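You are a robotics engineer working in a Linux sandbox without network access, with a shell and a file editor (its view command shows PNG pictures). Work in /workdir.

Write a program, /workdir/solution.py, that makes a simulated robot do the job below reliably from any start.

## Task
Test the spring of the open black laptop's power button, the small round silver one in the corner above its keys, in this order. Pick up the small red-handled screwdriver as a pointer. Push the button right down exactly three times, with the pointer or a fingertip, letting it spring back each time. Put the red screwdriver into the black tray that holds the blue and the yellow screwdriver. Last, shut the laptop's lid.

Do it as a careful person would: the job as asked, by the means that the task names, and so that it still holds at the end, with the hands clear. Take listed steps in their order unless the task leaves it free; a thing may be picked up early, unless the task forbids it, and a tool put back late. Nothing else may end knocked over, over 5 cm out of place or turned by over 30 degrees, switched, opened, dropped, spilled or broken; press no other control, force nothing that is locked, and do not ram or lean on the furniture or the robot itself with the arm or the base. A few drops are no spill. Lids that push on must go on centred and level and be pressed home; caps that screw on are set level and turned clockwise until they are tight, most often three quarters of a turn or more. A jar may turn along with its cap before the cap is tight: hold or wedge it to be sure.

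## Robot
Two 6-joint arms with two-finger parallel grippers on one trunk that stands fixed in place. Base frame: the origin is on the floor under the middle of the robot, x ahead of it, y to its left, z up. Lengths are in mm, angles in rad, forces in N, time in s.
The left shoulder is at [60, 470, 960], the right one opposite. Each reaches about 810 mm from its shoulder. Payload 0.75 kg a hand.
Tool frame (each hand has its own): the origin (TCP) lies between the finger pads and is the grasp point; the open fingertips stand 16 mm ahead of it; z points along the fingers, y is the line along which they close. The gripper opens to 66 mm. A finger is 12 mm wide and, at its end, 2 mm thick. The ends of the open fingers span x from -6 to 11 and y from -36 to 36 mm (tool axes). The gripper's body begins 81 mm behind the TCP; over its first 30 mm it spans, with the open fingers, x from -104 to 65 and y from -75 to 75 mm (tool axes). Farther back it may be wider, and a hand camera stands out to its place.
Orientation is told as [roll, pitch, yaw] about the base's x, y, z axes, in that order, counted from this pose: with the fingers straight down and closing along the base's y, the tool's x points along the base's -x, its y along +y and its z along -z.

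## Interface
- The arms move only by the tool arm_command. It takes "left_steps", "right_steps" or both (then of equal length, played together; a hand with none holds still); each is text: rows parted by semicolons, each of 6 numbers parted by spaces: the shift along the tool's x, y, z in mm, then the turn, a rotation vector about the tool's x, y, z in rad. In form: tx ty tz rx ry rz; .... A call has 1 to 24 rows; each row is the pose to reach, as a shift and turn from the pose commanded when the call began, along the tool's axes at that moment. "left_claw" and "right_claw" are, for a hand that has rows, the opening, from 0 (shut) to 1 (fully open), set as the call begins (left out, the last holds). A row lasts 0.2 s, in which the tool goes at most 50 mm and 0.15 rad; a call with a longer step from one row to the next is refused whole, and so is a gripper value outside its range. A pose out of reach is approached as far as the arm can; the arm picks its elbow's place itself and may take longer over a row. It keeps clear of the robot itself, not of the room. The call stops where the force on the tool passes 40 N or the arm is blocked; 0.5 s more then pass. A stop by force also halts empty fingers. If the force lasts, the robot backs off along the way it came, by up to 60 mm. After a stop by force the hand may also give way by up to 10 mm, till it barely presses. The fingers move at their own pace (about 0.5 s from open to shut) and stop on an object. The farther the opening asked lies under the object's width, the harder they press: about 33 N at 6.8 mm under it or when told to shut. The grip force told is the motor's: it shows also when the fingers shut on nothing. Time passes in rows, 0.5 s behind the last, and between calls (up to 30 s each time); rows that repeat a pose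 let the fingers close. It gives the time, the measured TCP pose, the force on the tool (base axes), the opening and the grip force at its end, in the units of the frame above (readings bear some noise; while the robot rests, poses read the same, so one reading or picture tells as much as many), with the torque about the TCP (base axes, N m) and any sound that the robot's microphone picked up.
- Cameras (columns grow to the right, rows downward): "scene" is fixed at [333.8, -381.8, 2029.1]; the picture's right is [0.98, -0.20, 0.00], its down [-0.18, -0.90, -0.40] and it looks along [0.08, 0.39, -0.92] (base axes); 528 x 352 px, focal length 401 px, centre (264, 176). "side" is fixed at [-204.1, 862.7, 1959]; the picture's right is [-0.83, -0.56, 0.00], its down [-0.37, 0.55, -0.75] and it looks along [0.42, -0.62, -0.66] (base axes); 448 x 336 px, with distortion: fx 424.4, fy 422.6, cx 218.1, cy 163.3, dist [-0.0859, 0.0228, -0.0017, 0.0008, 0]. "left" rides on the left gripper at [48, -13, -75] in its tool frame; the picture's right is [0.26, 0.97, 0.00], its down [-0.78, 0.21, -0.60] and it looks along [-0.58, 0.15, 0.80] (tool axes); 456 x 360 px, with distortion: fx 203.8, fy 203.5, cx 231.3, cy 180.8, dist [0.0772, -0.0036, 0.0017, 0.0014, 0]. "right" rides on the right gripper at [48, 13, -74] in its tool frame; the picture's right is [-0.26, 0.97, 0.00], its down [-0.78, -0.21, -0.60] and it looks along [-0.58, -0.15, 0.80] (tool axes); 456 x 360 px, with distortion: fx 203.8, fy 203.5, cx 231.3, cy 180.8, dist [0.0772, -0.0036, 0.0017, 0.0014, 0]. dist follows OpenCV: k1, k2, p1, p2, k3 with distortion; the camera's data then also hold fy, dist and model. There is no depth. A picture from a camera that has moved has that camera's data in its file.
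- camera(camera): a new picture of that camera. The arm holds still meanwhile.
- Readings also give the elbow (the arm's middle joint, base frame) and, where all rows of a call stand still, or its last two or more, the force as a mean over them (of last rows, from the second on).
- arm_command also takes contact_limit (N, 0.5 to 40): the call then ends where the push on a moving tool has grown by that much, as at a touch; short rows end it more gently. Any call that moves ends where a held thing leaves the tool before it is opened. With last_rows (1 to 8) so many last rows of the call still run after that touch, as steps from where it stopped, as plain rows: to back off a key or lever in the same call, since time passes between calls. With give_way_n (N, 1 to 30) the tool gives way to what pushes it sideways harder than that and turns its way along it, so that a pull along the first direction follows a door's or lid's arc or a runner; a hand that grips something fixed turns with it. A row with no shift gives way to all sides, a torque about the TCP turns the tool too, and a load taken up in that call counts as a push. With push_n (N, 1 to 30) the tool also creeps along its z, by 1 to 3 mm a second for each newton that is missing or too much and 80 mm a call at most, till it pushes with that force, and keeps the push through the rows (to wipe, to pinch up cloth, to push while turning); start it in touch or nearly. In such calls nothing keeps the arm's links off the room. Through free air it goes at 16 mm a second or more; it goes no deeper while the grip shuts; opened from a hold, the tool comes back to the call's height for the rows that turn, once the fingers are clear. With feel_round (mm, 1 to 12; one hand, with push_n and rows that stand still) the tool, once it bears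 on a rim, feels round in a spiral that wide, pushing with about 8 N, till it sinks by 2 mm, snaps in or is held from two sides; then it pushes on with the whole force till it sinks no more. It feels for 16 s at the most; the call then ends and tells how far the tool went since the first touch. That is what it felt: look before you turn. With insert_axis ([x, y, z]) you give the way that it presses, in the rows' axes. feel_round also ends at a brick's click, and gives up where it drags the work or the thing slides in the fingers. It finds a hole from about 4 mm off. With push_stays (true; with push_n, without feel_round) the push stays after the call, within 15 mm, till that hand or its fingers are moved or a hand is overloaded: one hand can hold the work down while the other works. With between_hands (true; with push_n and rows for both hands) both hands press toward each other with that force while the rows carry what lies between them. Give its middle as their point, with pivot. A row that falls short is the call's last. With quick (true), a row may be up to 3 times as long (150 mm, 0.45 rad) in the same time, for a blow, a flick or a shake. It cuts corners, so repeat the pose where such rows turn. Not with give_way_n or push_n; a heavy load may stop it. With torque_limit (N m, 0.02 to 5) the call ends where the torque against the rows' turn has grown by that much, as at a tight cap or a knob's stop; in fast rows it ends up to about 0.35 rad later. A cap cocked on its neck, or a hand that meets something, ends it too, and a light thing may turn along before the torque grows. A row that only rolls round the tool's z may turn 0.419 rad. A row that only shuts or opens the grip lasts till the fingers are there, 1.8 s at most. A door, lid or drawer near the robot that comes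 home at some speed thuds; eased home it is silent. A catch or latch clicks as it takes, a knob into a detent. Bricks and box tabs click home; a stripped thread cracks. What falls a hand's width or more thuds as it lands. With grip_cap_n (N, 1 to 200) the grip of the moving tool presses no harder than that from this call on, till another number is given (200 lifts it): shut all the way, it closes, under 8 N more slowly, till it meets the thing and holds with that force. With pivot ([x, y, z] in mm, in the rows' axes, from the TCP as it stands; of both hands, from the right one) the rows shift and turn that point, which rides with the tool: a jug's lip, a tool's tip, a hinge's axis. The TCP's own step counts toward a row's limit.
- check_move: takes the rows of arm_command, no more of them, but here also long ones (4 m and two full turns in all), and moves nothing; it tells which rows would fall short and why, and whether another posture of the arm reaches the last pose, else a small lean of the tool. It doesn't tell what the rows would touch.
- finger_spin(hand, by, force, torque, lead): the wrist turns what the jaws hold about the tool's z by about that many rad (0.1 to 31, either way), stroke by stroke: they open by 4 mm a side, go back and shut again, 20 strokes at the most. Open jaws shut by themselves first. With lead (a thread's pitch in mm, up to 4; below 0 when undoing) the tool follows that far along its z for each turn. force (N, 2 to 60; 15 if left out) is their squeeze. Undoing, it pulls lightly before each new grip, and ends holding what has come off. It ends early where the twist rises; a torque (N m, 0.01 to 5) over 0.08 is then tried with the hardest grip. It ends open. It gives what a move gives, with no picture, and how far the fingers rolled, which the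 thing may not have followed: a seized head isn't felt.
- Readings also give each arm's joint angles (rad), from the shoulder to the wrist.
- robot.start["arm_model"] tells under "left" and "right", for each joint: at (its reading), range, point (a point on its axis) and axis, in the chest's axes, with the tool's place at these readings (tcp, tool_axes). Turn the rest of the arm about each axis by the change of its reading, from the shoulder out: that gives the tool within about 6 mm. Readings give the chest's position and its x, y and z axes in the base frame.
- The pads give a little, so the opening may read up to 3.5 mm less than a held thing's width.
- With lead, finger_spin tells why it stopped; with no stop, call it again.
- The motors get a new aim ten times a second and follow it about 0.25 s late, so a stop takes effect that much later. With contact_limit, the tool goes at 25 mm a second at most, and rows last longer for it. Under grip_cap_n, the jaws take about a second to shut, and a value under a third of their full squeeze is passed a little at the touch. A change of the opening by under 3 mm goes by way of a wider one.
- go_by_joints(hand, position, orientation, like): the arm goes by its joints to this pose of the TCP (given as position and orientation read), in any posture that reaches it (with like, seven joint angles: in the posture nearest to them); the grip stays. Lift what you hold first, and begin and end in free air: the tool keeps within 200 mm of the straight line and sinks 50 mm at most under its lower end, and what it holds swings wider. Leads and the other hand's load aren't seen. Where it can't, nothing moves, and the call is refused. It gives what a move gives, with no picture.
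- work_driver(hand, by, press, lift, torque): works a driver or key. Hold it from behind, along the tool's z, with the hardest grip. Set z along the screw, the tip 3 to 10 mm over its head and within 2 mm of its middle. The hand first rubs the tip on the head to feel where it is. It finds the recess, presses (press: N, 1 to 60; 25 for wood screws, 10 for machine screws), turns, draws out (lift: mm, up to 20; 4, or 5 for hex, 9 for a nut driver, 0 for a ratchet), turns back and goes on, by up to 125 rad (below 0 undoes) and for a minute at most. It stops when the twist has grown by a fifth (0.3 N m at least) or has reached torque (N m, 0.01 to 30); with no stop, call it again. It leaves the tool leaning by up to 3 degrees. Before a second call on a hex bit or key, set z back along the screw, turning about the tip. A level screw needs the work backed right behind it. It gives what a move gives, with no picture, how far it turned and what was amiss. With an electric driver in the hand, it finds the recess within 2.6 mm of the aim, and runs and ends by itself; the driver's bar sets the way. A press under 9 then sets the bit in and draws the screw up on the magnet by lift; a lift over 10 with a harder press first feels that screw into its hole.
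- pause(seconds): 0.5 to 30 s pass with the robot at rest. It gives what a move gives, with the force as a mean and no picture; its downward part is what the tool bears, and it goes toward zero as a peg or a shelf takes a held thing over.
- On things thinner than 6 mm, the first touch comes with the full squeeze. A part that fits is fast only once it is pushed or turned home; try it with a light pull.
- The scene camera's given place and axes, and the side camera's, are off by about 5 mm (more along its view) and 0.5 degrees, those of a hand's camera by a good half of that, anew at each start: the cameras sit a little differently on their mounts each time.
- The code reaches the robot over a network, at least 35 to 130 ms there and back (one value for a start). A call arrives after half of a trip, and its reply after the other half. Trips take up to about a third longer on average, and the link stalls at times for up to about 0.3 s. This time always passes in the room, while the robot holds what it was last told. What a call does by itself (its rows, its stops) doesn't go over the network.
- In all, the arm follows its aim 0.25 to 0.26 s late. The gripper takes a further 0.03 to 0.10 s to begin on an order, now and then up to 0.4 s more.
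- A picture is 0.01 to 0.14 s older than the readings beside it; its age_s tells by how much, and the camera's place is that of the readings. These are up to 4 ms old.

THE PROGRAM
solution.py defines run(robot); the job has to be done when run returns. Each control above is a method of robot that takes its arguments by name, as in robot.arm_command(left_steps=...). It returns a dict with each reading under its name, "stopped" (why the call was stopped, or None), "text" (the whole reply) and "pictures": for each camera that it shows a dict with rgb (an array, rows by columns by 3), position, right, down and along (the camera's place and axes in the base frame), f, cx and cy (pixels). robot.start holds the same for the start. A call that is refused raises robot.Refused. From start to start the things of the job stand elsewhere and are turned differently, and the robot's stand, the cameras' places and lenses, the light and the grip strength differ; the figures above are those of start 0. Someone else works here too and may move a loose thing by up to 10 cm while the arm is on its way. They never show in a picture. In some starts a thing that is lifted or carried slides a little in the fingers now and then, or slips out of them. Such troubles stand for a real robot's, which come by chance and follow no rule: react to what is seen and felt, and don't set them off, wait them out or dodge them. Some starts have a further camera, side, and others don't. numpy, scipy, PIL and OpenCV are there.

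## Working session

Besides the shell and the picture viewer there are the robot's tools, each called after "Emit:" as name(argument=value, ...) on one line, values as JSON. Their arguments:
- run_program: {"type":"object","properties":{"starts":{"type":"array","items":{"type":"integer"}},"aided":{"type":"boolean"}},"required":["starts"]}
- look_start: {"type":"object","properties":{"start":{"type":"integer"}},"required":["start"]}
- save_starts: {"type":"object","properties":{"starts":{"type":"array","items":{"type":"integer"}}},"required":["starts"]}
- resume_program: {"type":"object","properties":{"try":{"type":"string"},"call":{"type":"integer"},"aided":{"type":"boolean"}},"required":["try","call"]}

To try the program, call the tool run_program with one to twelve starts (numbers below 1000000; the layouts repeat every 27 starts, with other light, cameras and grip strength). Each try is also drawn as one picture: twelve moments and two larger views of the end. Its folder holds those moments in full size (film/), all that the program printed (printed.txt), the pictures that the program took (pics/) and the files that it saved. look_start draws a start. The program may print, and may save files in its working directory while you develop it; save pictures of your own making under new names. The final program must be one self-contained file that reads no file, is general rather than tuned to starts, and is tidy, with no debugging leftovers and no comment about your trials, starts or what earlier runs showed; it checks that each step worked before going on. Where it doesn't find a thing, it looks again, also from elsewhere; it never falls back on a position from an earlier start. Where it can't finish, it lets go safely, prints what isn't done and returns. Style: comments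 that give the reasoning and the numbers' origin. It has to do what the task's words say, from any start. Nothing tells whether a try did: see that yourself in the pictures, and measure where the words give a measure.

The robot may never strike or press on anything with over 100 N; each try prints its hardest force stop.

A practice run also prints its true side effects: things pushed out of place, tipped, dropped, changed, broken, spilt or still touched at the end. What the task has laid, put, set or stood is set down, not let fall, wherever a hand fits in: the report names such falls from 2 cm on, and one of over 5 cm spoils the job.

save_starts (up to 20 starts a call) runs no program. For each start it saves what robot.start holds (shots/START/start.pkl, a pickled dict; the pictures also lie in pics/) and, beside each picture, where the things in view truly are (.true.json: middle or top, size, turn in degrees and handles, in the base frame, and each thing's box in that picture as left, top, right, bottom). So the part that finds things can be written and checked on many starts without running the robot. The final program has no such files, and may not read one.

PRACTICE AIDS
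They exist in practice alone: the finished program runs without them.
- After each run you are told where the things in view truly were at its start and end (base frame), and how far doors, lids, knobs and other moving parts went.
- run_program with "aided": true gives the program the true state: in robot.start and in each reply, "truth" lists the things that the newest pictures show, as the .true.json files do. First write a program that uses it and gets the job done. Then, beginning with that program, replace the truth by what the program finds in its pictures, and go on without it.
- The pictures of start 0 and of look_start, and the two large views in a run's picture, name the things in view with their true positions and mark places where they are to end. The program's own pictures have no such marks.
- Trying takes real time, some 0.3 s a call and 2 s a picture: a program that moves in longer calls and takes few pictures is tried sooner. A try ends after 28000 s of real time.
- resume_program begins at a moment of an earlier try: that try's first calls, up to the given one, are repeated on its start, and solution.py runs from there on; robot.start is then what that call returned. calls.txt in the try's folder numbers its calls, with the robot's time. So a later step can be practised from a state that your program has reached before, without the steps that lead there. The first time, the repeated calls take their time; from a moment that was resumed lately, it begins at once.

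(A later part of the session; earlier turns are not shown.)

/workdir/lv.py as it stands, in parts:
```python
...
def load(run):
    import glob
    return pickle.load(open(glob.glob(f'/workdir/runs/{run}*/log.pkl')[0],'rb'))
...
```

```bash
cd /workdir && ls -la . src dev runs && cat src/a_head.py
```

```text
.:
total 80
drwxr-xr-x  9 agent agent 4096 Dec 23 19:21 .
drwxr-xr-x 22 root  root  4096 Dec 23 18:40 ..
drwxr-xr-x  2 agent agent 4096 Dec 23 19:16 dev
-rw-r--r--  1 agent agent  798 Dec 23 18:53 geo.py
-rw-r--r--  1 agent agent 1458 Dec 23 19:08 ident.py
-rw-r--r--  1 agent agent  679 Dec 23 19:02 lv.py
-rw-r--r--  1 agent agent  784 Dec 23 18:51 mont.py
drwxr-xr-x  2 agent agent 4096 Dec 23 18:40 pics
drwxr-xr-x 10 agent agent 4096 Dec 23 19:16 runs
drwxr-xr-x 42 agent agent 4096 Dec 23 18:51 shots
-rw-r--r--  1 agent agent 4299 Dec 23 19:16 solution.py
drwxr-xr-x  2 agent agent 4096 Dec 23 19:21 src
drwxr-xr-x  3 agent agent 4096 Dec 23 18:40 start0
-rw-r--r--  1 agent agent  970 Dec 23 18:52 summ.py
-rw-r--r--  1 agent agent  977 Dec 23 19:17 t1.py
-rw-r--r--  1 agent agent 2756 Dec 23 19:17 t2.py
-rw-r--r--  1 agent agent  709 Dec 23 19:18 t3.py
-rw-r--r--  1 agent agent 1260 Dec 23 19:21 t4.py
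drwxr-xr-x  2 agent agent 4096 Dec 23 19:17 v

dev:
total 36
drwxr-xr-x 2 agent agent 4096 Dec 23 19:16 .
drwxr-xr-x 9 agent agent 4096 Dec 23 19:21 ..
-rw-r--r-- 1 agent agent  936 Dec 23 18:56 e1.py
-rw-r--r-- 1 agent agent 1690 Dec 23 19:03 e2.py
-rw-r--r-- 1 agent agent  989 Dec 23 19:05 e3.py
-rw-r--r-- 1 agent agent 1136 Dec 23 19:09 e4.py
-rw-r--r-- 1 agent agent  665 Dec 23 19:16 e5.py
-rw-r--r-- 1 agent agent 1913 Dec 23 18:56 lib0.py
-rw-r--r-- 1 agent agent 1721 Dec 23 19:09 lib1.py

runs:
total 40
drwxr-xr-x 10 agent agent 4096 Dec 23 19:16 .
drwxr-xr-x  9 agent agent 4096 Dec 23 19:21 ..
drwxr-xr-x  4 agent agent 4096 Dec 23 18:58 003_start0
drwxr-xr-x  4 agent agent 4096 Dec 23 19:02 004_start9
drwxr-xr-x  4 agent agent 4096 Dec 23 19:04 005_start36
drwxr-xr-x  4 agent agent 4096 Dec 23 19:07 006_start36
drwxr-xr-x  4 agent agent 4096 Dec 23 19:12 007_start1
drwxr-xr-x  4 agent agent 4096 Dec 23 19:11 007_start41
drwxr-xr-x  4 agent agent 4096 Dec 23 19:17 008_start10
drwxr-xr-x  4 agent agent 4096 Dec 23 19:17 008_start14

src:
total 28
drwxr-xr-x 2 agent agent 4096 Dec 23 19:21 .
drwxr-xr-x 9 agent agent 4096 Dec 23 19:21 ..
-rw-r--r-- 1 agent agent 2398 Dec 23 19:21 a_head.py
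-rw-r--r-- 1 agent agent 9240 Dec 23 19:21 b_arm.py
-rw-r--r-- 1 agent agent 3452 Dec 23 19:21 c_room.py
"""Test a laptop's power button with a screwdriver, stow the screwdriver, shut the lid."""

import itertools

import cv2
import numpy as np
from scipy.spatial.transform import Rotation

# ----------------------------------------------------------------------------
# Sizes of the things (mm), measured on the things themselves
# ----------------------------------------------------------------------------
BENCH_Z = 880.0

# Screwdriver frame: origin in the middle of the cap's end face, x toward the tip.
DRIVER_LENGTH = 154.0
DRIVER_RADIUS = 6.3
CAP_END, BAND_START, BAND_END, NOSE_END = 12.5, 50.0, 89.0, 97.0

# Tray frame: origin on the bench under its middle, x along its length.
TRAY_HALF = np.array([93.0, 58.0])
TRAY_WALL, TRAY_FLOOR, TRAY_HEIGHT = 6.0, 4.0, 39.0

# Laptop frame: origin on the deck under the button's middle, x toward the lid, y along
# the hinge to the left.
DECK_Z = 905.0
DECK_X, DECK_Y = (-200.0, 24.0), (-31.0, 276.0)
BUTTON_RADIUS, BUTTON_TOP = 7.0, 2.0
KEY_PITCH = 19.05
HINGE = np.array([18.4, 0.0, 5.0])
LID_LENGTH, LID_FRONT, LID_BACK = 220.0, -2.0, 6.0
LID_OPEN = np.radians(85.3)

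UP = np.array([0.0, 0.0, 1.0])


class Trouble(Exception):
    """A step cannot be finished."""


class Dropped(Exception):
    """The screwdriver has left the fingers."""


# ----------------------------------------------------------------------------
# Poses are 4 x 4 matrices
# ----------------------------------------------------------------------------
def turn(x=0.0, y=0.0, z=0.0):
    """The rotation matrix of a rotation vector."""
    return Rotation.from_rotvec([x, y, z]).as_matrix()


def pose(place=(0.0, 0.0, 0.0), axes=None):
    result = np.eye(4)
    result[:3, 3] = place
    if axes is not None:
        result[:3, :3] = axes
    return result


def apply(frame, points):
    return np.asarray(points, float) @ frame[:3, :3].T + frame[:3, 3]


def shifted(frame, shift):
    return pose(frame[:3, 3] + shift, frame[:3, :3])


def heading(frame):
    return np.arctan2(frame[1, 0], frame[0, 0])


def flat(x, y, z, yaw):
    return pose((x, y, z), turn(z=yaw))


def angle_between(a, b):
    return Rotation.from_matrix(a[:3, :3].T @ b[:3, :3]).magnitude()


def wrap(angle):
    return (angle + np.pi) % (2 * np.pi) - np.pi


def unit(vector):
    return np.asarray(vector, float) / np.linalg.norm(vector, axis=-1, keepdims=True)


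inverse = np.linalg.inv
```

```bash
cd /workdir && cat src/b_arm.py && cat src/c_room.py
```

```text
# ----------------------------------------------------------------------------
# The arms
# ----------------------------------------------------------------------------
FINGERS_DOWN = np.diag([-1.0, 1.0, -1.0])
FINGERTIP = 16.0
FULL_GAP = 66.0

# Links as robot.start["arm_model"] gives them. Joints: waist, shoulder, elbow, forearm
# roll, wrist pitch, hand roll.
UPPER_ARM = np.array([60.0, 0.0, 300.0])
FOREARM, HAND = 300.0, 199.7
WRIST_TO_TOOL = turn(y=-np.pi / 2) @ FINGERS_DOWN
# Shoulder to wrist is 606 mm at full stretch; near that the force readings blow up.
REACH = 583.0
# The joints' ranges less a margin; the wrist pitch also keeps off its singularity at 0.
JOINT_LOW = np.array([-2.9, -1.7, 0.1, -2.8, 0.28, -2.98])
JOINT_HIGH = np.array([2.9, 1.17, 3.0, 2.8, 2.1, 2.98])
# Friction: how far a joint's aim must lead it to move it down or up its range (rad),
# measured by stepping each joint to and fro. The shoulder's 0.038 is 2 cm at the tool.
LEAD_FALLING = np.array([-0.003, -0.038, -0.001, 0.001, -0.006, -0.006])
LEAD_RISING = np.array([0.002, 0.000, 0.014, 0.009, 0.004, 0.004])


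class Arm:
    """One arm, steered joint by joint so that each joint's friction is allowed for."""

    def __init__(self, link, side):
        self.link, self.side = link, side
        model = link.reading["arm_model"][side]
        self.shoulder = np.add(link.reading["chest position"], model["point"][1])
        # The left arm counts its three roll joints the other way round.
        mirror = np.sign(model["axis"][0][2])
        self.signs = np.array([mirror, 1, 1, mirror, 1, mirror])
        self.aim = self.joints
        self.bias = np.zeros(6)
        self.holding = False

    @property
    def tool(self):
        reading = self.link.reading
        axes = Rotation.from_euler("xyz", reading[self.side + "_orientation"]).as_matrix()
        return pose(reading[self.side + "_position"], axes @ FINGERS_DOWN)

    @property
    def joints(self):
        return np.delete(self.link.reading[self.side + "_joint angles"], 2) * self.signs

    @property
    def gap(self):
        return self.link.reading[self.side + "_finger_gap"]

    def forward(self, q):
        axes = turn(z=q[0]) @ turn(y=q[1])
        elbow = self.shoulder + axes @ UPPER_ARM
        axes = axes @ turn(y=q[2] - np.pi / 2)
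        wrist = elbow + FOREARM * axes[:, 0]
        axes = axes @ turn(x=q[3]) @ turn(y=q[4]) @ turn(x=q[5]) @ WRIST_TO_TOOL
        return pose(wrist + HAND * axes[:, 2], axes)

    def stretch(self, tool):
        return np.linalg.norm(tool[:3, 3] - HAND * tool[:3, 2] - self.shoulder)

    def solve(self, tool, near=None):
        """Joint angles for a tool pose, elbow up; a pose too far off is drawn in."""
        wrist = tool[:3, 3] - HAND * tool[:3, 2] - self.shoulder
        span = min(np.linalg.norm(wrist), REACH + 12)
        upper = np.linalg.norm(UPPER_ARM)
        rise = np.arctan2(wrist[2], np.hypot(wrist[0], wrist[1]))
        at_shoulder = np.arccos((upper**2 + span**2 - FOREARM**2) / (2 * upper * span))
        at_wrist = np.arccos((FOREARM**2 + span**2 - upper**2) / (2 * FOREARM * span))
        waist, dip = np.arctan2(wrist[1], wrist[0]), at_wrist - rise
        shoulder = np.arctan2(UPPER_ARM[2], UPPER_ARM[0]) - rise - at_shoulder
        rest = (turn(z=waist) @ turn(y=dip)).T @ tool[:3, :3] @ WRIST_TO_TOOL.T
        q = np.array([waist, shoulder, dip + np.pi / 2 - shoulder,
                      np.arctan2(rest[1, 0], -rest[2, 0]),
                      np.arccos(np.clip(rest[0, 0], -1, 1)),
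                      np.arctan2(rest[0, 1], rest[0, 2])])
        return q if near is None else near + wrap(q - near)

    def reaches(self, tool):
        if self.stretch(tool) > REACH:
            return False
        q = self.solve(tool)
        return bool(np.all(q > JOINT_LOW) and np.all(q < JOINT_HIGH))

    def line(self, start, goal, count):
        """Joint angles that take the tool straight to the goal, setting off and ending gently.

        The tool turns as the joints would turn it, so the hand's roll unwinds the way
        that its range allows.
        """
        end = self.solve(goal)
        if np.abs(wrap(end - start)).max() < 0.3:
            end = start + wrap(end - start)
        origin = self.forward(start)[:3, 3]
        path = []
        for share in 0.5 - 0.5 * np.cos(np.linspace(0, np.pi, count + 1)[1:]):
            between = start + share * (end - start)
            place = origin + share * (goal[:3, 3] - origin)
            path.append(self.solve(pose(place, self.forward(between)[:3, :3]), between))
        return path

    def move(self, goal, step=20.0, gap=None, touching=False):
        """Go straight to a tool pose at about `step` mm a row."""
        for _ in range(3):
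            start = self.joints
            distance = np.linalg.norm(goal[:3, 3] - self.tool[:3, 3])
            swing = np.abs(self.solve(goal) - start).max()
            count = int(max(distance / step, min(swing, 6.0) / 0.1)) + 2
            if self.follow(self.line(start, goal, count), gap, touching) or touching:
                return
        raise Trouble(f"the {self.side} arm is held up on its way")

    def follow(self, path, gap=None, touching=False):
        """Lead the joints along a path. False if the robot stopped on the way."""
        start = previous = self.joints
        lead, aims = self.aim - start, []
        for q in path:
            # The lead changes sides within a few mrad of a reversal; a joint that is to
            # stay put keeps the lead it has.
            lead = np.clip(lead + 10 * (q - previous),
                           LEAD_FALLING + self.bias, LEAD_RISING + self.bias)
            aims.append(q + lead)
            previous = q
        arrived = self.send(aims, gap)
        if arrived and not touching:
            # What is left over after a free move is sag, which the next move makes up for.
            moved = np.abs(path[-1] - start) > 0.004
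            self.bias = np.clip(self.bias + 0.4 * moved * (path[-1] - self.joints), -0.03, 0.03)
        return arrived

    def send(self, aims, gap=None):
        """Give the motors these aims, cut into rows and calls that the robot accepts."""
        rows, previous = [], self.aim
        for q in aims:
            a, b = self.forward(previous), self.forward(q)
            parts = int(max(np.linalg.norm(b[:3, 3] - a[:3, 3]) / 40, angle_between(a, b) / 0.11)) + 1
            rows += [previous + (q - previous) * k / parts for k in range(1, parts + 1)]
            previous = q
        rows.append(previous)
        for first in range(0, len(rows), 20):
            batch = rows[first:first + 20]
            origin = inverse(self.forward(self.aim))
            steps = [origin @ self.forward(q) for q in batch]
            steps = [np.r_[s[:3, 3], Rotation.from_matrix(s[:3, :3]).as_rotvec()] for s in steps]
            order = {self.side + "_steps": "; ".join(" ".join(f"{v:.5f}" for v in s) for s in steps)}
            if gap is not None and first == 0:
                order[self.side + "_claw"] = gap / FULL_GAP
            reply = self.link.call("arm_command", **order)
            cut_short = bool(reply["stopped"]) or "out of reach" in reply["text"]
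            # After a stop the robot takes up the pose that it has got to as its command.
            self.aim = self.joints if cut_short else batch[-1]
            self.check_grip()
            if cut_short:
                return False
        return True

    def check_grip(self):
        # The handle reads 12 mm; on the shaft or on nothing the fingers shut further.
        if self.holding and self.gap < 8:
            self.holding = False
            raise Dropped

    def set_gap(self, gap):
        self.send([self.aim] * 3, gap)

    def raise_by_shoulder(self, height, step=3.0):
        """Move up (or down, below 0) by the shoulder alone, counted from the present aim.

        The bench is about level with the shoulder, so this stroke is all but vertical, and
        it is soft: some 0.5 N for each mm that the aim lies beyond what the tool touches.
        """
        lever = np.linalg.norm((self.tool[:3, 3] - self.shoulder)[:2])
        count = int(abs(height) / step) + 1
        change = np.array([0, -height / lever, 0, 0, 0, 0])
        return self.send([self.aim + change * k / count for k in range(1, count + 1)])

    def held_up(self):
        """How far (mm) the tool stays above where a free downward move would have left it."""
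        lever = np.linalg.norm((self.tool[:3, 3] - self.shoulder)[:2])
        free = self.forward(self.aim - self.bias - (LEAD_FALLING + LEAD_RISING) / 2)
        return self.tool[2, 3] - free[2, 3] - lever * (LEAD_RISING[1] - LEAD_FALLING[1]) / 2


class Link:
    """The robot, its latest readings and the clicks that it has heard."""

    def __init__(self, robot):
        self.robot, self.reading = robot, dict(robot.start)
        self.clicks = 0

    def call(self, control, **order):
        reply = getattr(self.robot, control)(**order)
        self.reading.update(reply)
        for line in reply["text"].splitlines():
            if line.startswith("heard"):
                self.clicks += line.count("click")
        return reply


# ----------------------------------------------------------------------------
# Clearance between the hand and the things on the bench
# ----------------------------------------------------------------------------
def hand_outline(gap):
    """Points on the hand's outline in the tool frame, taken from pictures of it."""
    points = []
    # Each finger widens from its tip to 27 mm either way and 27 mm thick.
    for share in np.linspace(0, 1, 6):
        depth, width, thick = FINGERTIP - 64 * share, 6 + 21 * share, 2 + 25 * share
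        points += [(x * width, y * (gap / 2 + thick), depth) for x in (-1, 0, 1) for y in (-1, 1)]
    # The fingers' rail, the hand camera, the bracket opposite it, and the wrist.
    points += itertools.product((-27, 22), np.linspace(-77, 77, 7), (-76, -100))
    points += itertools.product((45, 65), (-24, 0, 24), (-70, -92))
    points += itertools.product((-60, -90, -116), (-24, 24), (-97, -135))
    points += itertools.product((-38, 38), (-38, 38), (-140, -180, -225))
    return np.array(points, float)


def driver_outline(first=0.0):
    """Points along the screwdriver's axis in its own frame."""
    return np.outer(np.linspace(first, DRIVER_LENGTH, 10), (1, 0, 0))


def box_distance(points, frame, low, high):
    local = apply(inverse(frame), points)
    beyond = np.maximum(np.subtract(low, local), local - np.asarray(high))
    return (np.linalg.norm(np.maximum(beyond, 0), axis=1) + np.minimum(beyond.max(axis=1), 0)).min()


def lid_frame(laptop, angle):
    """Origin on the hinge, -x out along the lid, z out of the lid's back."""
    return laptop @ pose(HINGE, turn(y=angle))


def laptop_distance(points, laptop, lid_angle=LID_OPEN):
    base = box_distance(points, laptop, (DECK_X[0], DECK_Y[0], -25), (DECK_X[1], DECK_Y[1], 0))
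    lid = box_distance(points, lid_frame(laptop, lid_angle),
                       (-LID_LENGTH, DECK_Y[0], LID_FRONT), (0, DECK_Y[1], LID_BACK))
    return min(base, lid)


def tray_distance(points, tray):
    """Distance to the tray's walls, taken 5 mm higher for scraps that lie on the rim."""
    (x, y), top = TRAY_HALF, TRAY_HEIGHT + 5
    walls = [((-x, -y, 0), (x, -y + TRAY_WALL, top)), ((-x, y - TRAY_WALL, 0), (x, y, top)),
             ((-x, -y, 0), (-x + TRAY_WALL, y, top)), ((x - TRAY_WALL, -y, 0), (x, y, top))]
    return min(box_distance(points, tray, low, high) for low, high in walls)


def grip_frame(station, pitch=0.0, roll=0.0, skew=0.0):
    """The tool's pose in the frame of a lying screwdriver, for a grip `station` mm from the cap.

    The cap is on the hand camera's side, and the fingertips reach down to the bench.
    """
    axes = turn(x=roll) @ turn(y=pitch) @ turn(z=skew) @ FINGERS_DOWN
    return pose((station, 0, 0), axes) @ pose((0, 0, DRIVER_RADIUS - FINGERTIP))


def cap_lowest(driver):
    """The lowest point of the cap's rim: what touches the button."""
    axis = driver[:3, 0]
    return driver[:3, 3] - (DRIVER_RADIUS - 0.5) * unit(UP - axis * axis[2])


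def pointer_axes(laptop, azimuth, dip, roll):
    """Tool axes for fingers that point `dip` below level, cap side down, rolled about themselves."""
    return laptop[:3, :3] @ turn(z=azimuth) @ turn(y=dip - np.pi / 2) @ FINGERS_DOWN @ turn(z=roll)


def pointing(axes, held, target):
    """The tool pose with these axes that puts the cap of the held screwdriver on the target."""
    return pose(target - cap_lowest(pose(axes=axes) @ held), axes)
```

```bash
cd /workdir && cat dev/lib0.py dev/lib1.py lv.py mont.py geo.py summ.py t4.py
```

```text
import numpy as np, cv2, pickle, time
from scipy.spatial.transform import Rotation as Rot
DOWN=np.diag([-1.,1,-1])
def rpy(r,p,y): return Rot.from_euler('xyz',[r,p,y]).as_matrix()@DOWN
def rv(v): return Rot.from_rotvec(v).as_matrix()
class Dev:
    def __init__(s,robot):
        s.r=robot; s.last=robot.start; s.log=[('start',{},robot.start)]
    def call(s,name,**kw):
        o=getattr(s.r,name)(**kw)
        if 'right_position' in o: s.last=o
        s.log.append((name,kw,o)); return o
    def pose(s,h):
        return np.array(s.last[h+'_position'],float), rpy(*s.last[h+'_orientation'])
    def show(s,h,tag=''):
        o=s.last
        print(len(s.log)-1,tag,'t',o['clock'],o[h+'_position'],o[h+'_orientation'],'F',o[h+'_force'],'gap',o[h+'_finger_gap'],o[h+'_gripper_force'],o['stopped'] or '', [l for l in o['text'].split('\n') if 'sound' in l.lower() or 'hear' in l.lower()] or '')
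    def rows(s,h,rows,claw=None,**kw):
        a={h+'_steps':'; '.join(' '.join('%.4f'%x for x in r) for r in rows)}
        if claw is not None: a[h+'_claw']=claw
        return s.call('arm_command',**a,**kw)
    def move(s,h,p=None,R=None,step=30,astep=0.12,claw=None,hold=1,**kw):
        p0,R0=s.pose(h)
        p=p0 if p is None else np.array(p,float); R=R0 if R is None else R
        d=R0.T@(p-p0); w=Rot.from_matrix(R0.T@R).as_rotvec()
        n=max(1,int(np.ceil(max(np.linalg.norm(d)/step,np.linalg.norm(w)/astep))))
        if n+hold>24:
            f=20/n
            s.rows(h,[np.r_[d,w]*k/n for k in range(1,21)],claw,**kw)
            return s.move(h,p,R,step,astep,claw,hold,**kw)
        return s.rows(h,[np.r_[d,w]*min(k/n,1) for k in range(1,n+1+hold)],claw,**kw)
    def pic(s,c): 
        o=s.call('camera',camera=c); return o['pictures'][c]
    def truth(s,name):
        return [t for t in s.r.start['truth'] if t['name']==name]
    def save(s):
        pickle.dump(s.log,open('log.pkl','wb'))
SH={'right':np.array([60,-470,960.]),'left':np.array([60,470,960.])}
def Rx(a): return rv([a,0,0])
def Ry(a): return rv([0,a,0])
def Rz(a): return rv([0,0,a])
def wrap(a): return (a+np.pi)%(2*np.pi)-np.pi
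def ik(h,p,R):
    w=p-199.7*R[:,2]-SH[h]
    q0=np.arctan2(w[1],w[0]); r=np.hypot(w[0],w[1]); d=np.hypot(r,w[2])
    U=np.hypot(60,300);F=300.
    if d>U+F-1: return None,d
    up=np.arctan2(w[2],r)+np.arccos((U*U+d*d-F*F)/(2*U*d))
    el=np.array([U*np.cos(up),U*np.sin(up)])
    pitch=-np.arctan2(w[2]-el[1],r-el[0])
    q1=np.pi/2-up-np.arctan2(60,300); q3=pitch+np.pi/2-q1
    M=(Rz(q0)@Ry(pitch)).T@R@(Ry(-np.pi/2)@DOWN).T
    q4,q5,q6=Rot.from_matrix(M).as_euler('XYX')
    return np.array([q0,q1,q3,q4,q5,q6]),d
def frame(z,x):
    z=np.array(z,float);z/=np.linalg.norm(z);x=np.array(x,float);x=x-z*(x@z);x/=np.linalg.norm(x)
    return np.c_[x,np.cross(z,x),z]
def K(p): return np.array([[p['f'],0,p['cx']],[0,p.get('fy',p['f']),p['cy']],[0,0,1.]])
def Dd(p): return np.array(p.get('dist',[0,0,0,0,0]),float)
def Rc(p): return np.array([p['right'],p['down'],p['along']],float).T
def ray(p,uv):
    n=cv2.undistortPoints(np.array(uv,float).reshape(-1,1,2),K(p),Dd(p)).reshape(-1,2)
    d=np.c_[n,np.ones(len(n))]@Rc(p).T
    return d/np.linalg.norm(d,axis=1)[:,None]
def plane(p,uv,z):
    d=ray(p,uv);o=np.array(p['position'])
    return o+d*((z-o[2])/d[:,2])[:,None]
def proj(p,X):
    X=(np.array(X,float).reshape(-1,3)-p['position'])@Rc(p)
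    return cv2.projectPoints(X,np.zeros(3),np.zeros(3),K(p),Dd(p))[0].reshape(-1,2)
def fk(h,q):
    R=Rz(q[0])@Ry(q[1]);E=SH[h]+R@[60,0,300]
    R=R@Ry(q[2]-np.pi/2);W=E+R@[300,0,0]
    R=R@Rx(q[3])@Ry(q[4])@Rx(q[5])@Ry(-np.pi/2)@DOWN
    return W+199.7*R[:,2],R
import pickle,sys,cv2,numpy as np
from mont import mont
def load(run):
    import glob
    return pickle.load(open(glob.glob(f'/workdir/runs/{run}*/log.pkl')[0],'rb'))
if __name__=='__main__':
    L=load(sys.argv[1]); cols=int(sys.argv[2]); sc=float(sys.argv[3]); ks=list(map(int,sys.argv[4:]))
    ims=[]
    for k,(n,kw,o) in enumerate(L):
        if k==0 or (ks and k not in ks): continue
        for p in o['pictures'].values():
            i=cv2.resize(p['rgb'],None,fx=sc,fy=sc,interpolation=cv2.INTER_CUBIC)
            i=(255*(i/255.)**0.75).astype(np.uint8)
            cv2.putText(i,str(k),(5,20),0,0.7,(0,255,0),2); ims.append(i)
    mont(ims,cols,'/workdir/v/z.png')
import sys,pickle,cv2,numpy as np
def mont(ims,cols,out,scale=1):
    h=max(i.shape[0] for i in ims);w=max(i.shape[1] for i in ims)
    rows=(len(ims)+cols-1)//cols
    M=np.zeros((rows*h,cols*w,3),np.uint8)
    for k,i in enumerate(ims):
        if i.ndim==2: i=np.dstack([i]*3)
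        M[k//cols*h:k//cols*h+i.shape[0],k%cols*w:k%cols*w+i.shape[1]]=i
    if scale!=1: M=cv2.resize(M,None,fx=scale,fy=scale,interpolation=cv2.INTER_CUBIC)
    cv2.imwrite(out,M[...,::-1])
if __name__=='__main__':
    cam=sys.argv[1]; ss=list(map(int,sys.argv[3:]))
    ims=[]
    for s in ss:
        d=pickle.load(open(f'shots/{s}/start.pkl','rb'))
        i=d['pictures'][cam]['rgb'].copy()
        cv2.putText(i,str(s),(5,20),0,0.7,(255,255,0),2)
        ims.append(i)
    mont(ims,3,sys.argv[2])
import numpy as np,cv2,pickle
def K(p): return np.array([[p['f'],0,p['cx']],[0,p.get('fy',p['f']),p['cy']],[0,0,1.]])
def D(p): return np.array(p.get('dist',[0,0,0,0,0]),float)
def Rc(p): return np.array([p['right'],p['down'],p['along']],float).T
def ray(p,uv):
    n=cv2.undistortPoints(np.array(uv,float).reshape(-1,1,2),K(p),D(p)).reshape(-1,2)
    d=np.c_[n,np.ones(len(n))]@Rc(p).T
    return d/np.linalg.norm(d,axis=1)[:,None]
def tri(obs):
    A=np.zeros((3,3));b=np.zeros(3)
    for p,uv in obs:
        d=ray(p,uv)[0];M=np.eye(3)-np.outer(d,d);A+=M;b+=M@np.array(p['position'])
    return np.linalg.solve(A,b)
def plane(p,uv,z):
    d=ray(p,uv);o=np.array(p['position'])
    return o+d*((z-o[2])/d[:,2])[:,None]
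def start(s): return pickle.load(open(f'/workdir/shots/{s}/start.pkl','rb'))
import json,pickle,sys,glob
import numpy as np
def things(s):
    L=[]
    for f in sorted(glob.glob(f'shots/{s}/pics/*.true.json')):
        for x in json.load(open(f))['things']:
            x=dict(x);x.pop('box',None)
            if x not in L: L.append(x)
    return L
def truth(s):
    L=things(s);T={}
    for x in L:
        n=x['name']
        if n=='precision screwdriver':
            if x['centre'][2]<889: T['red']=x
            else: T.setdefault('others',[]).append(x)
        elif n=='screwdriver tray':
            T['goal' if 'top' in x else 'tray']=x
        else: T[n]=x
    return T
if __name__=='__main__':
  names=set()
  for s in range(27):
    T=truth(s);names|=set(T)
    f=lambda x:x and (x.get('centre',x.get('top'))[:2],x['yaw'])
    po=T.get('plastic offcut')
    print(s,'RED',f(T.get('red')),'GOAL',f(T.get('goal')),'TRAY',f(T.get('tray')),'piv',T['laptop lid']['pivot'][:2],'offcut',po and po['centre'])
  print(names)
  print(things(3))
exec(''.join(open(f'src/{f}.py').read() for f in('a_head','b_arm','c_room')))
from geo import start
from summ import truth
np.set_printoptions(precision=2,suppress=True,linewidth=200)
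class Rb: start=start(0)
arm=Arm(Link(Rb),'right')
held=inverse(grip_frame(27))
H=hand_outline(12)
seen=set()
for s in range(27):
    T=truth(s);piv=T['laptop lid']['pivot']
    if tuple(piv) in seen: continue
    seen.add(tuple(piv))
    lap=flat(piv[0]-10.6,piv[1]-123.7,905,np.radians(3.6));g=T['goal']
    tray=flat(*g['top'][:2],880,np.radians(g['yaw']-3.4+90))
    res=[]
    for az,dip,roll in itertools.product(range(40,100,5),range(25,60,5),range(-70,71,10)):
        ax=pointer_axes(lap,*np.radians([az,dip,roll]))
        t=pointing(ax,held,apply(lap,[0,0,2]));far=shifted(t,-60*ax[:,2]+12*UP)
        if not(arm.reaches(shifted(t,12*UP)) and arm.reaches(shifted(t,-15*UP)) and arm.reaches(far)): continue
        P=apply(t,H);d=t@held
        c=min(laptop_distance(P,lap),tray_distance(P,tray),laptop_distance(apply(d,driver_outline(25)),lap)-5)
        lean=np.degrees(np.arccos(d[2,0]))
        res.append((min(c,11)*2-lean*.5+dip*.3,az,dip,roll,c,lean,arm.stretch(t),*arm.solve(t)[3:]))
    res.sort(reverse=True);print(s,piv,len(res));print(np.array(res[:2]))
```

View /workdir/start0/pics/000_scene.png

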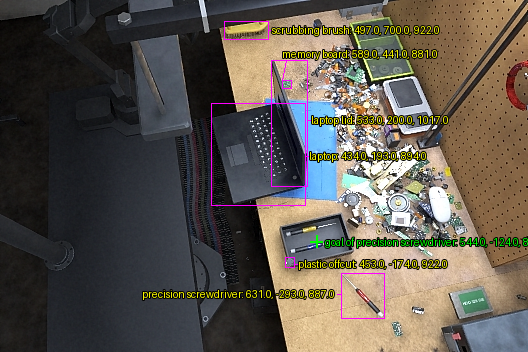

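```bash
cd /workdir && python3 lv.py 005 4 0.9 && python3 - <<'E'
from lv import load
L=load('005')
for k,(n,kw,o) in enumerate(L):
    print(k,n,{a:(b if len(str(b))<30 else '...') for a,b in kw.items()},o.get('right_position'),o.get('right_orientation'),o.get('right_finger_gap'))
print(L[0][2].keys())
print(L[0][2]['truth'] if 'truth' in L[0][2] else None)
E
```

```text
0 start {} [300.5, -470.1, 1158.2] [0.002, 0.007, -0.004] 66.0
1 arm_command {'right_steps': '...', 'right_claw': 0.5} [496.3, -459.8, 1006.0] [0.007, 0.003, 1.279] 33.0
2 arm_command {'right_steps': '...', 'right_claw': 0.5} [500.4, -457.8, 1007.4] [0.002, 0.0, 2.566] 33.0
3 camera {'camera': 'right'} None None None
4 arm_command {'right_steps': '...', 'right_claw': 0.5} [503.2, -457.6, 953.1] [-0.005, 0.011, 2.569] 33.0
5 camera {'camera': 'right'} None None None
6 arm_command {'right_steps': '...', 'right_claw': 0.5} [500.3, -457.7, 915.9] [-0.005, 0.009, 2.569] 33.0
7 camera {'camera': 'right'} None None None
8 arm_command {'right_steps': '...'} [499.4, -459.3, 907.7] [0.0, -0.007, 2.564] 33.0
9 camera {'camera': 'right'} None None None
10 arm_command {'right_steps': '...', 'contact_limit': 6} [497.4, -459.7, 896.7] [0.002, -0.012, 2.564] 33.0
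11 camera {'camera': 'right'} None None None
12 arm_command {'right_steps': '...', 'right_claw': 0} [497.0, -459.7, 896.7] [0.004, -0.014, 2.564] 12.0
13 camera {'camera': 'right'} None None None
14 arm_command {'right_steps': '...'} [497.4, -459.8, 933.7] [0.023, -0.036, 2.564] 12.0
15 camera {'camera': 'right'} None None None
16 arm_command {'right_steps': '...'} [500.1, -457.9, 985.9] [-0.003, 0.003, 1.787] 12.0
17 camera {'camera': 'right'} None None None
18 arm_command {'right_steps': '...'} [447.6, -183.0, 1069.4] [-0.761, -0.901, 2.004] 12.0
19 camera {'camera': 'right'} None None None
20 arm_command {'right_steps': '...'} [450.2, -107.6, 1014.3] [-0.789, -0.923, 2.028] 12.0
21 camera {'camera': 'right'} None None None
22 arm_command {'right_steps': '...'} [459.0, -74.6, 975.6] [-0.754, -0.918, 2.0] 12.0
23 camera {'camera': 'right'} None None None
24 arm_command {'right_steps': '...'} [462.6, -65.0, 955.7] [-0.74, -0.925, 1.987] 12.0
25 camera {'camera': 'right'} None None None
26 arm_command {'left_steps': '...'} [462.9, -64.5, 956.6] [-0.744, -0.927, 1.99] 12.0
27 camera {'camera': 'left'} None None None
28 arm_command {'left_steps': '...'} [463.1, -64.2, 956.9] [-0.745, -0.927, 1.991] 12.0
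29 camera {'camera': 'left'} None None None
30 camera {'camera': 'side'} None None None
31 camera {'camera': 'scene'} None None None
dict_keys(['stopped', 'text', 'clock', 'left_position', 'left_orientation', 'left_force', 'left_torque', 'left_finger_gap', 'left_gripper_force', 'left_joint angles', 'left_elbow', 'right_position', 'right_orientation', 'right_force', 'right_torque', 'right_finger_gap', 'right_gripper_force', 'right_joint angles', 'right_elbow', 'chest position', 'chest axes', 'truth', 'pictures', 'arm_model'])
[{'name': 'precision screwdriver', 'centre': [460.0, -433.0, 887.0], 'size': [13.0, 154.0, 13.0], 'yaw': -123.0, 'tilt': 0, 'foot_top_z': [880.0, 893.0]}, {'name': 'screwdriver tray', 'top': [482.0, -241.0, 884.0], 'size': [104.0, 174.0], 'yaw': -90.0}, {'name': 'laptop lid', 'centre': [483.0, 50.0, 1017.0], 'handles': [[475.0, 49.0, 1127.0]], 'moves': 'turns', 'axis': [-0.06, 1.0, 0.0], 'pivot': [490.0, 50.0, 910.0], 'now': 85.3, 'shut_open': [0.0, 120.0]}, {'name': 'scrubbing brush', 'centre': [447.0, 550.0, 922.0], 'size': [163.0, 63.0, 84.0], 'yaw': 0.0, 'tilt': 0, 'foot_top_z': [880.0, 964.0], 'handles': [[437.0, 550.0, 955.0]]}, {'name': 'vice jaw', 'centre': [360.0, 740.0, 950.0], 'moves': 'slides', 'axis': [-1.0, 0.0, 0.0], 'now': 0.0, 'shut_open': [0.0, 80.0]}, {'name': 'vice screw bar', 'centre': [285.0, 740.0, 926.0], 'handles': [[283.0, 740.0, 926.0]], 'moves': 'turns', 'axis': [-1.0, 0.0, 0.0], 'pivot': [301.0, 740.0, 926.0], 'now': 0.0, 'shut_open': [0.0, -200.0]}, {'name': 'precision screwdriver', 'centre': [480.0, -279.0, 891.0], 'size': [13.0, 154.0, 13.0], 'yaw': -93.0, 'tilt': 0, 'foot_top_z': [884.0, 897.0]}, {'name': 'screwdriver tray', 'centre': [482.0, -241.0, 900.0], 'size': [116.0, 186.0, 40.0], 'yaw': -93.0, 'tilt': 0, 'foot_top_z':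 [880.0, 919.0]}, {'name': 'spray bottle trigger', 'centre': [595.0, 748.0, 1105.0], 'handles': [[595.0, 741.0, 1100.0]], 'moves': 'turns', 'axis': [1.0, 0.0, 0.0], 'pivot': [595.0, 752.0, 1128.0], 'now': -0.0, 'shut_open': [0.0, 20.0]}, {'name': 'memory board', 'centre': [539.0, 291.0, 881.0], 'size': [36.0, 31.0, 2.0], 'yaw': 2.0, 'tilt': 0, 'foot_top_z': [880.0, 882.0]}, {'name': 'precision screwdriver', 'centre': [483.0, -227.0, 891.0], 'size': [13.0, 154.0, 13.0], 'yaw': -93.0, 'tilt': 0, 'foot_top_z': [884.0, 897.0]}]
```

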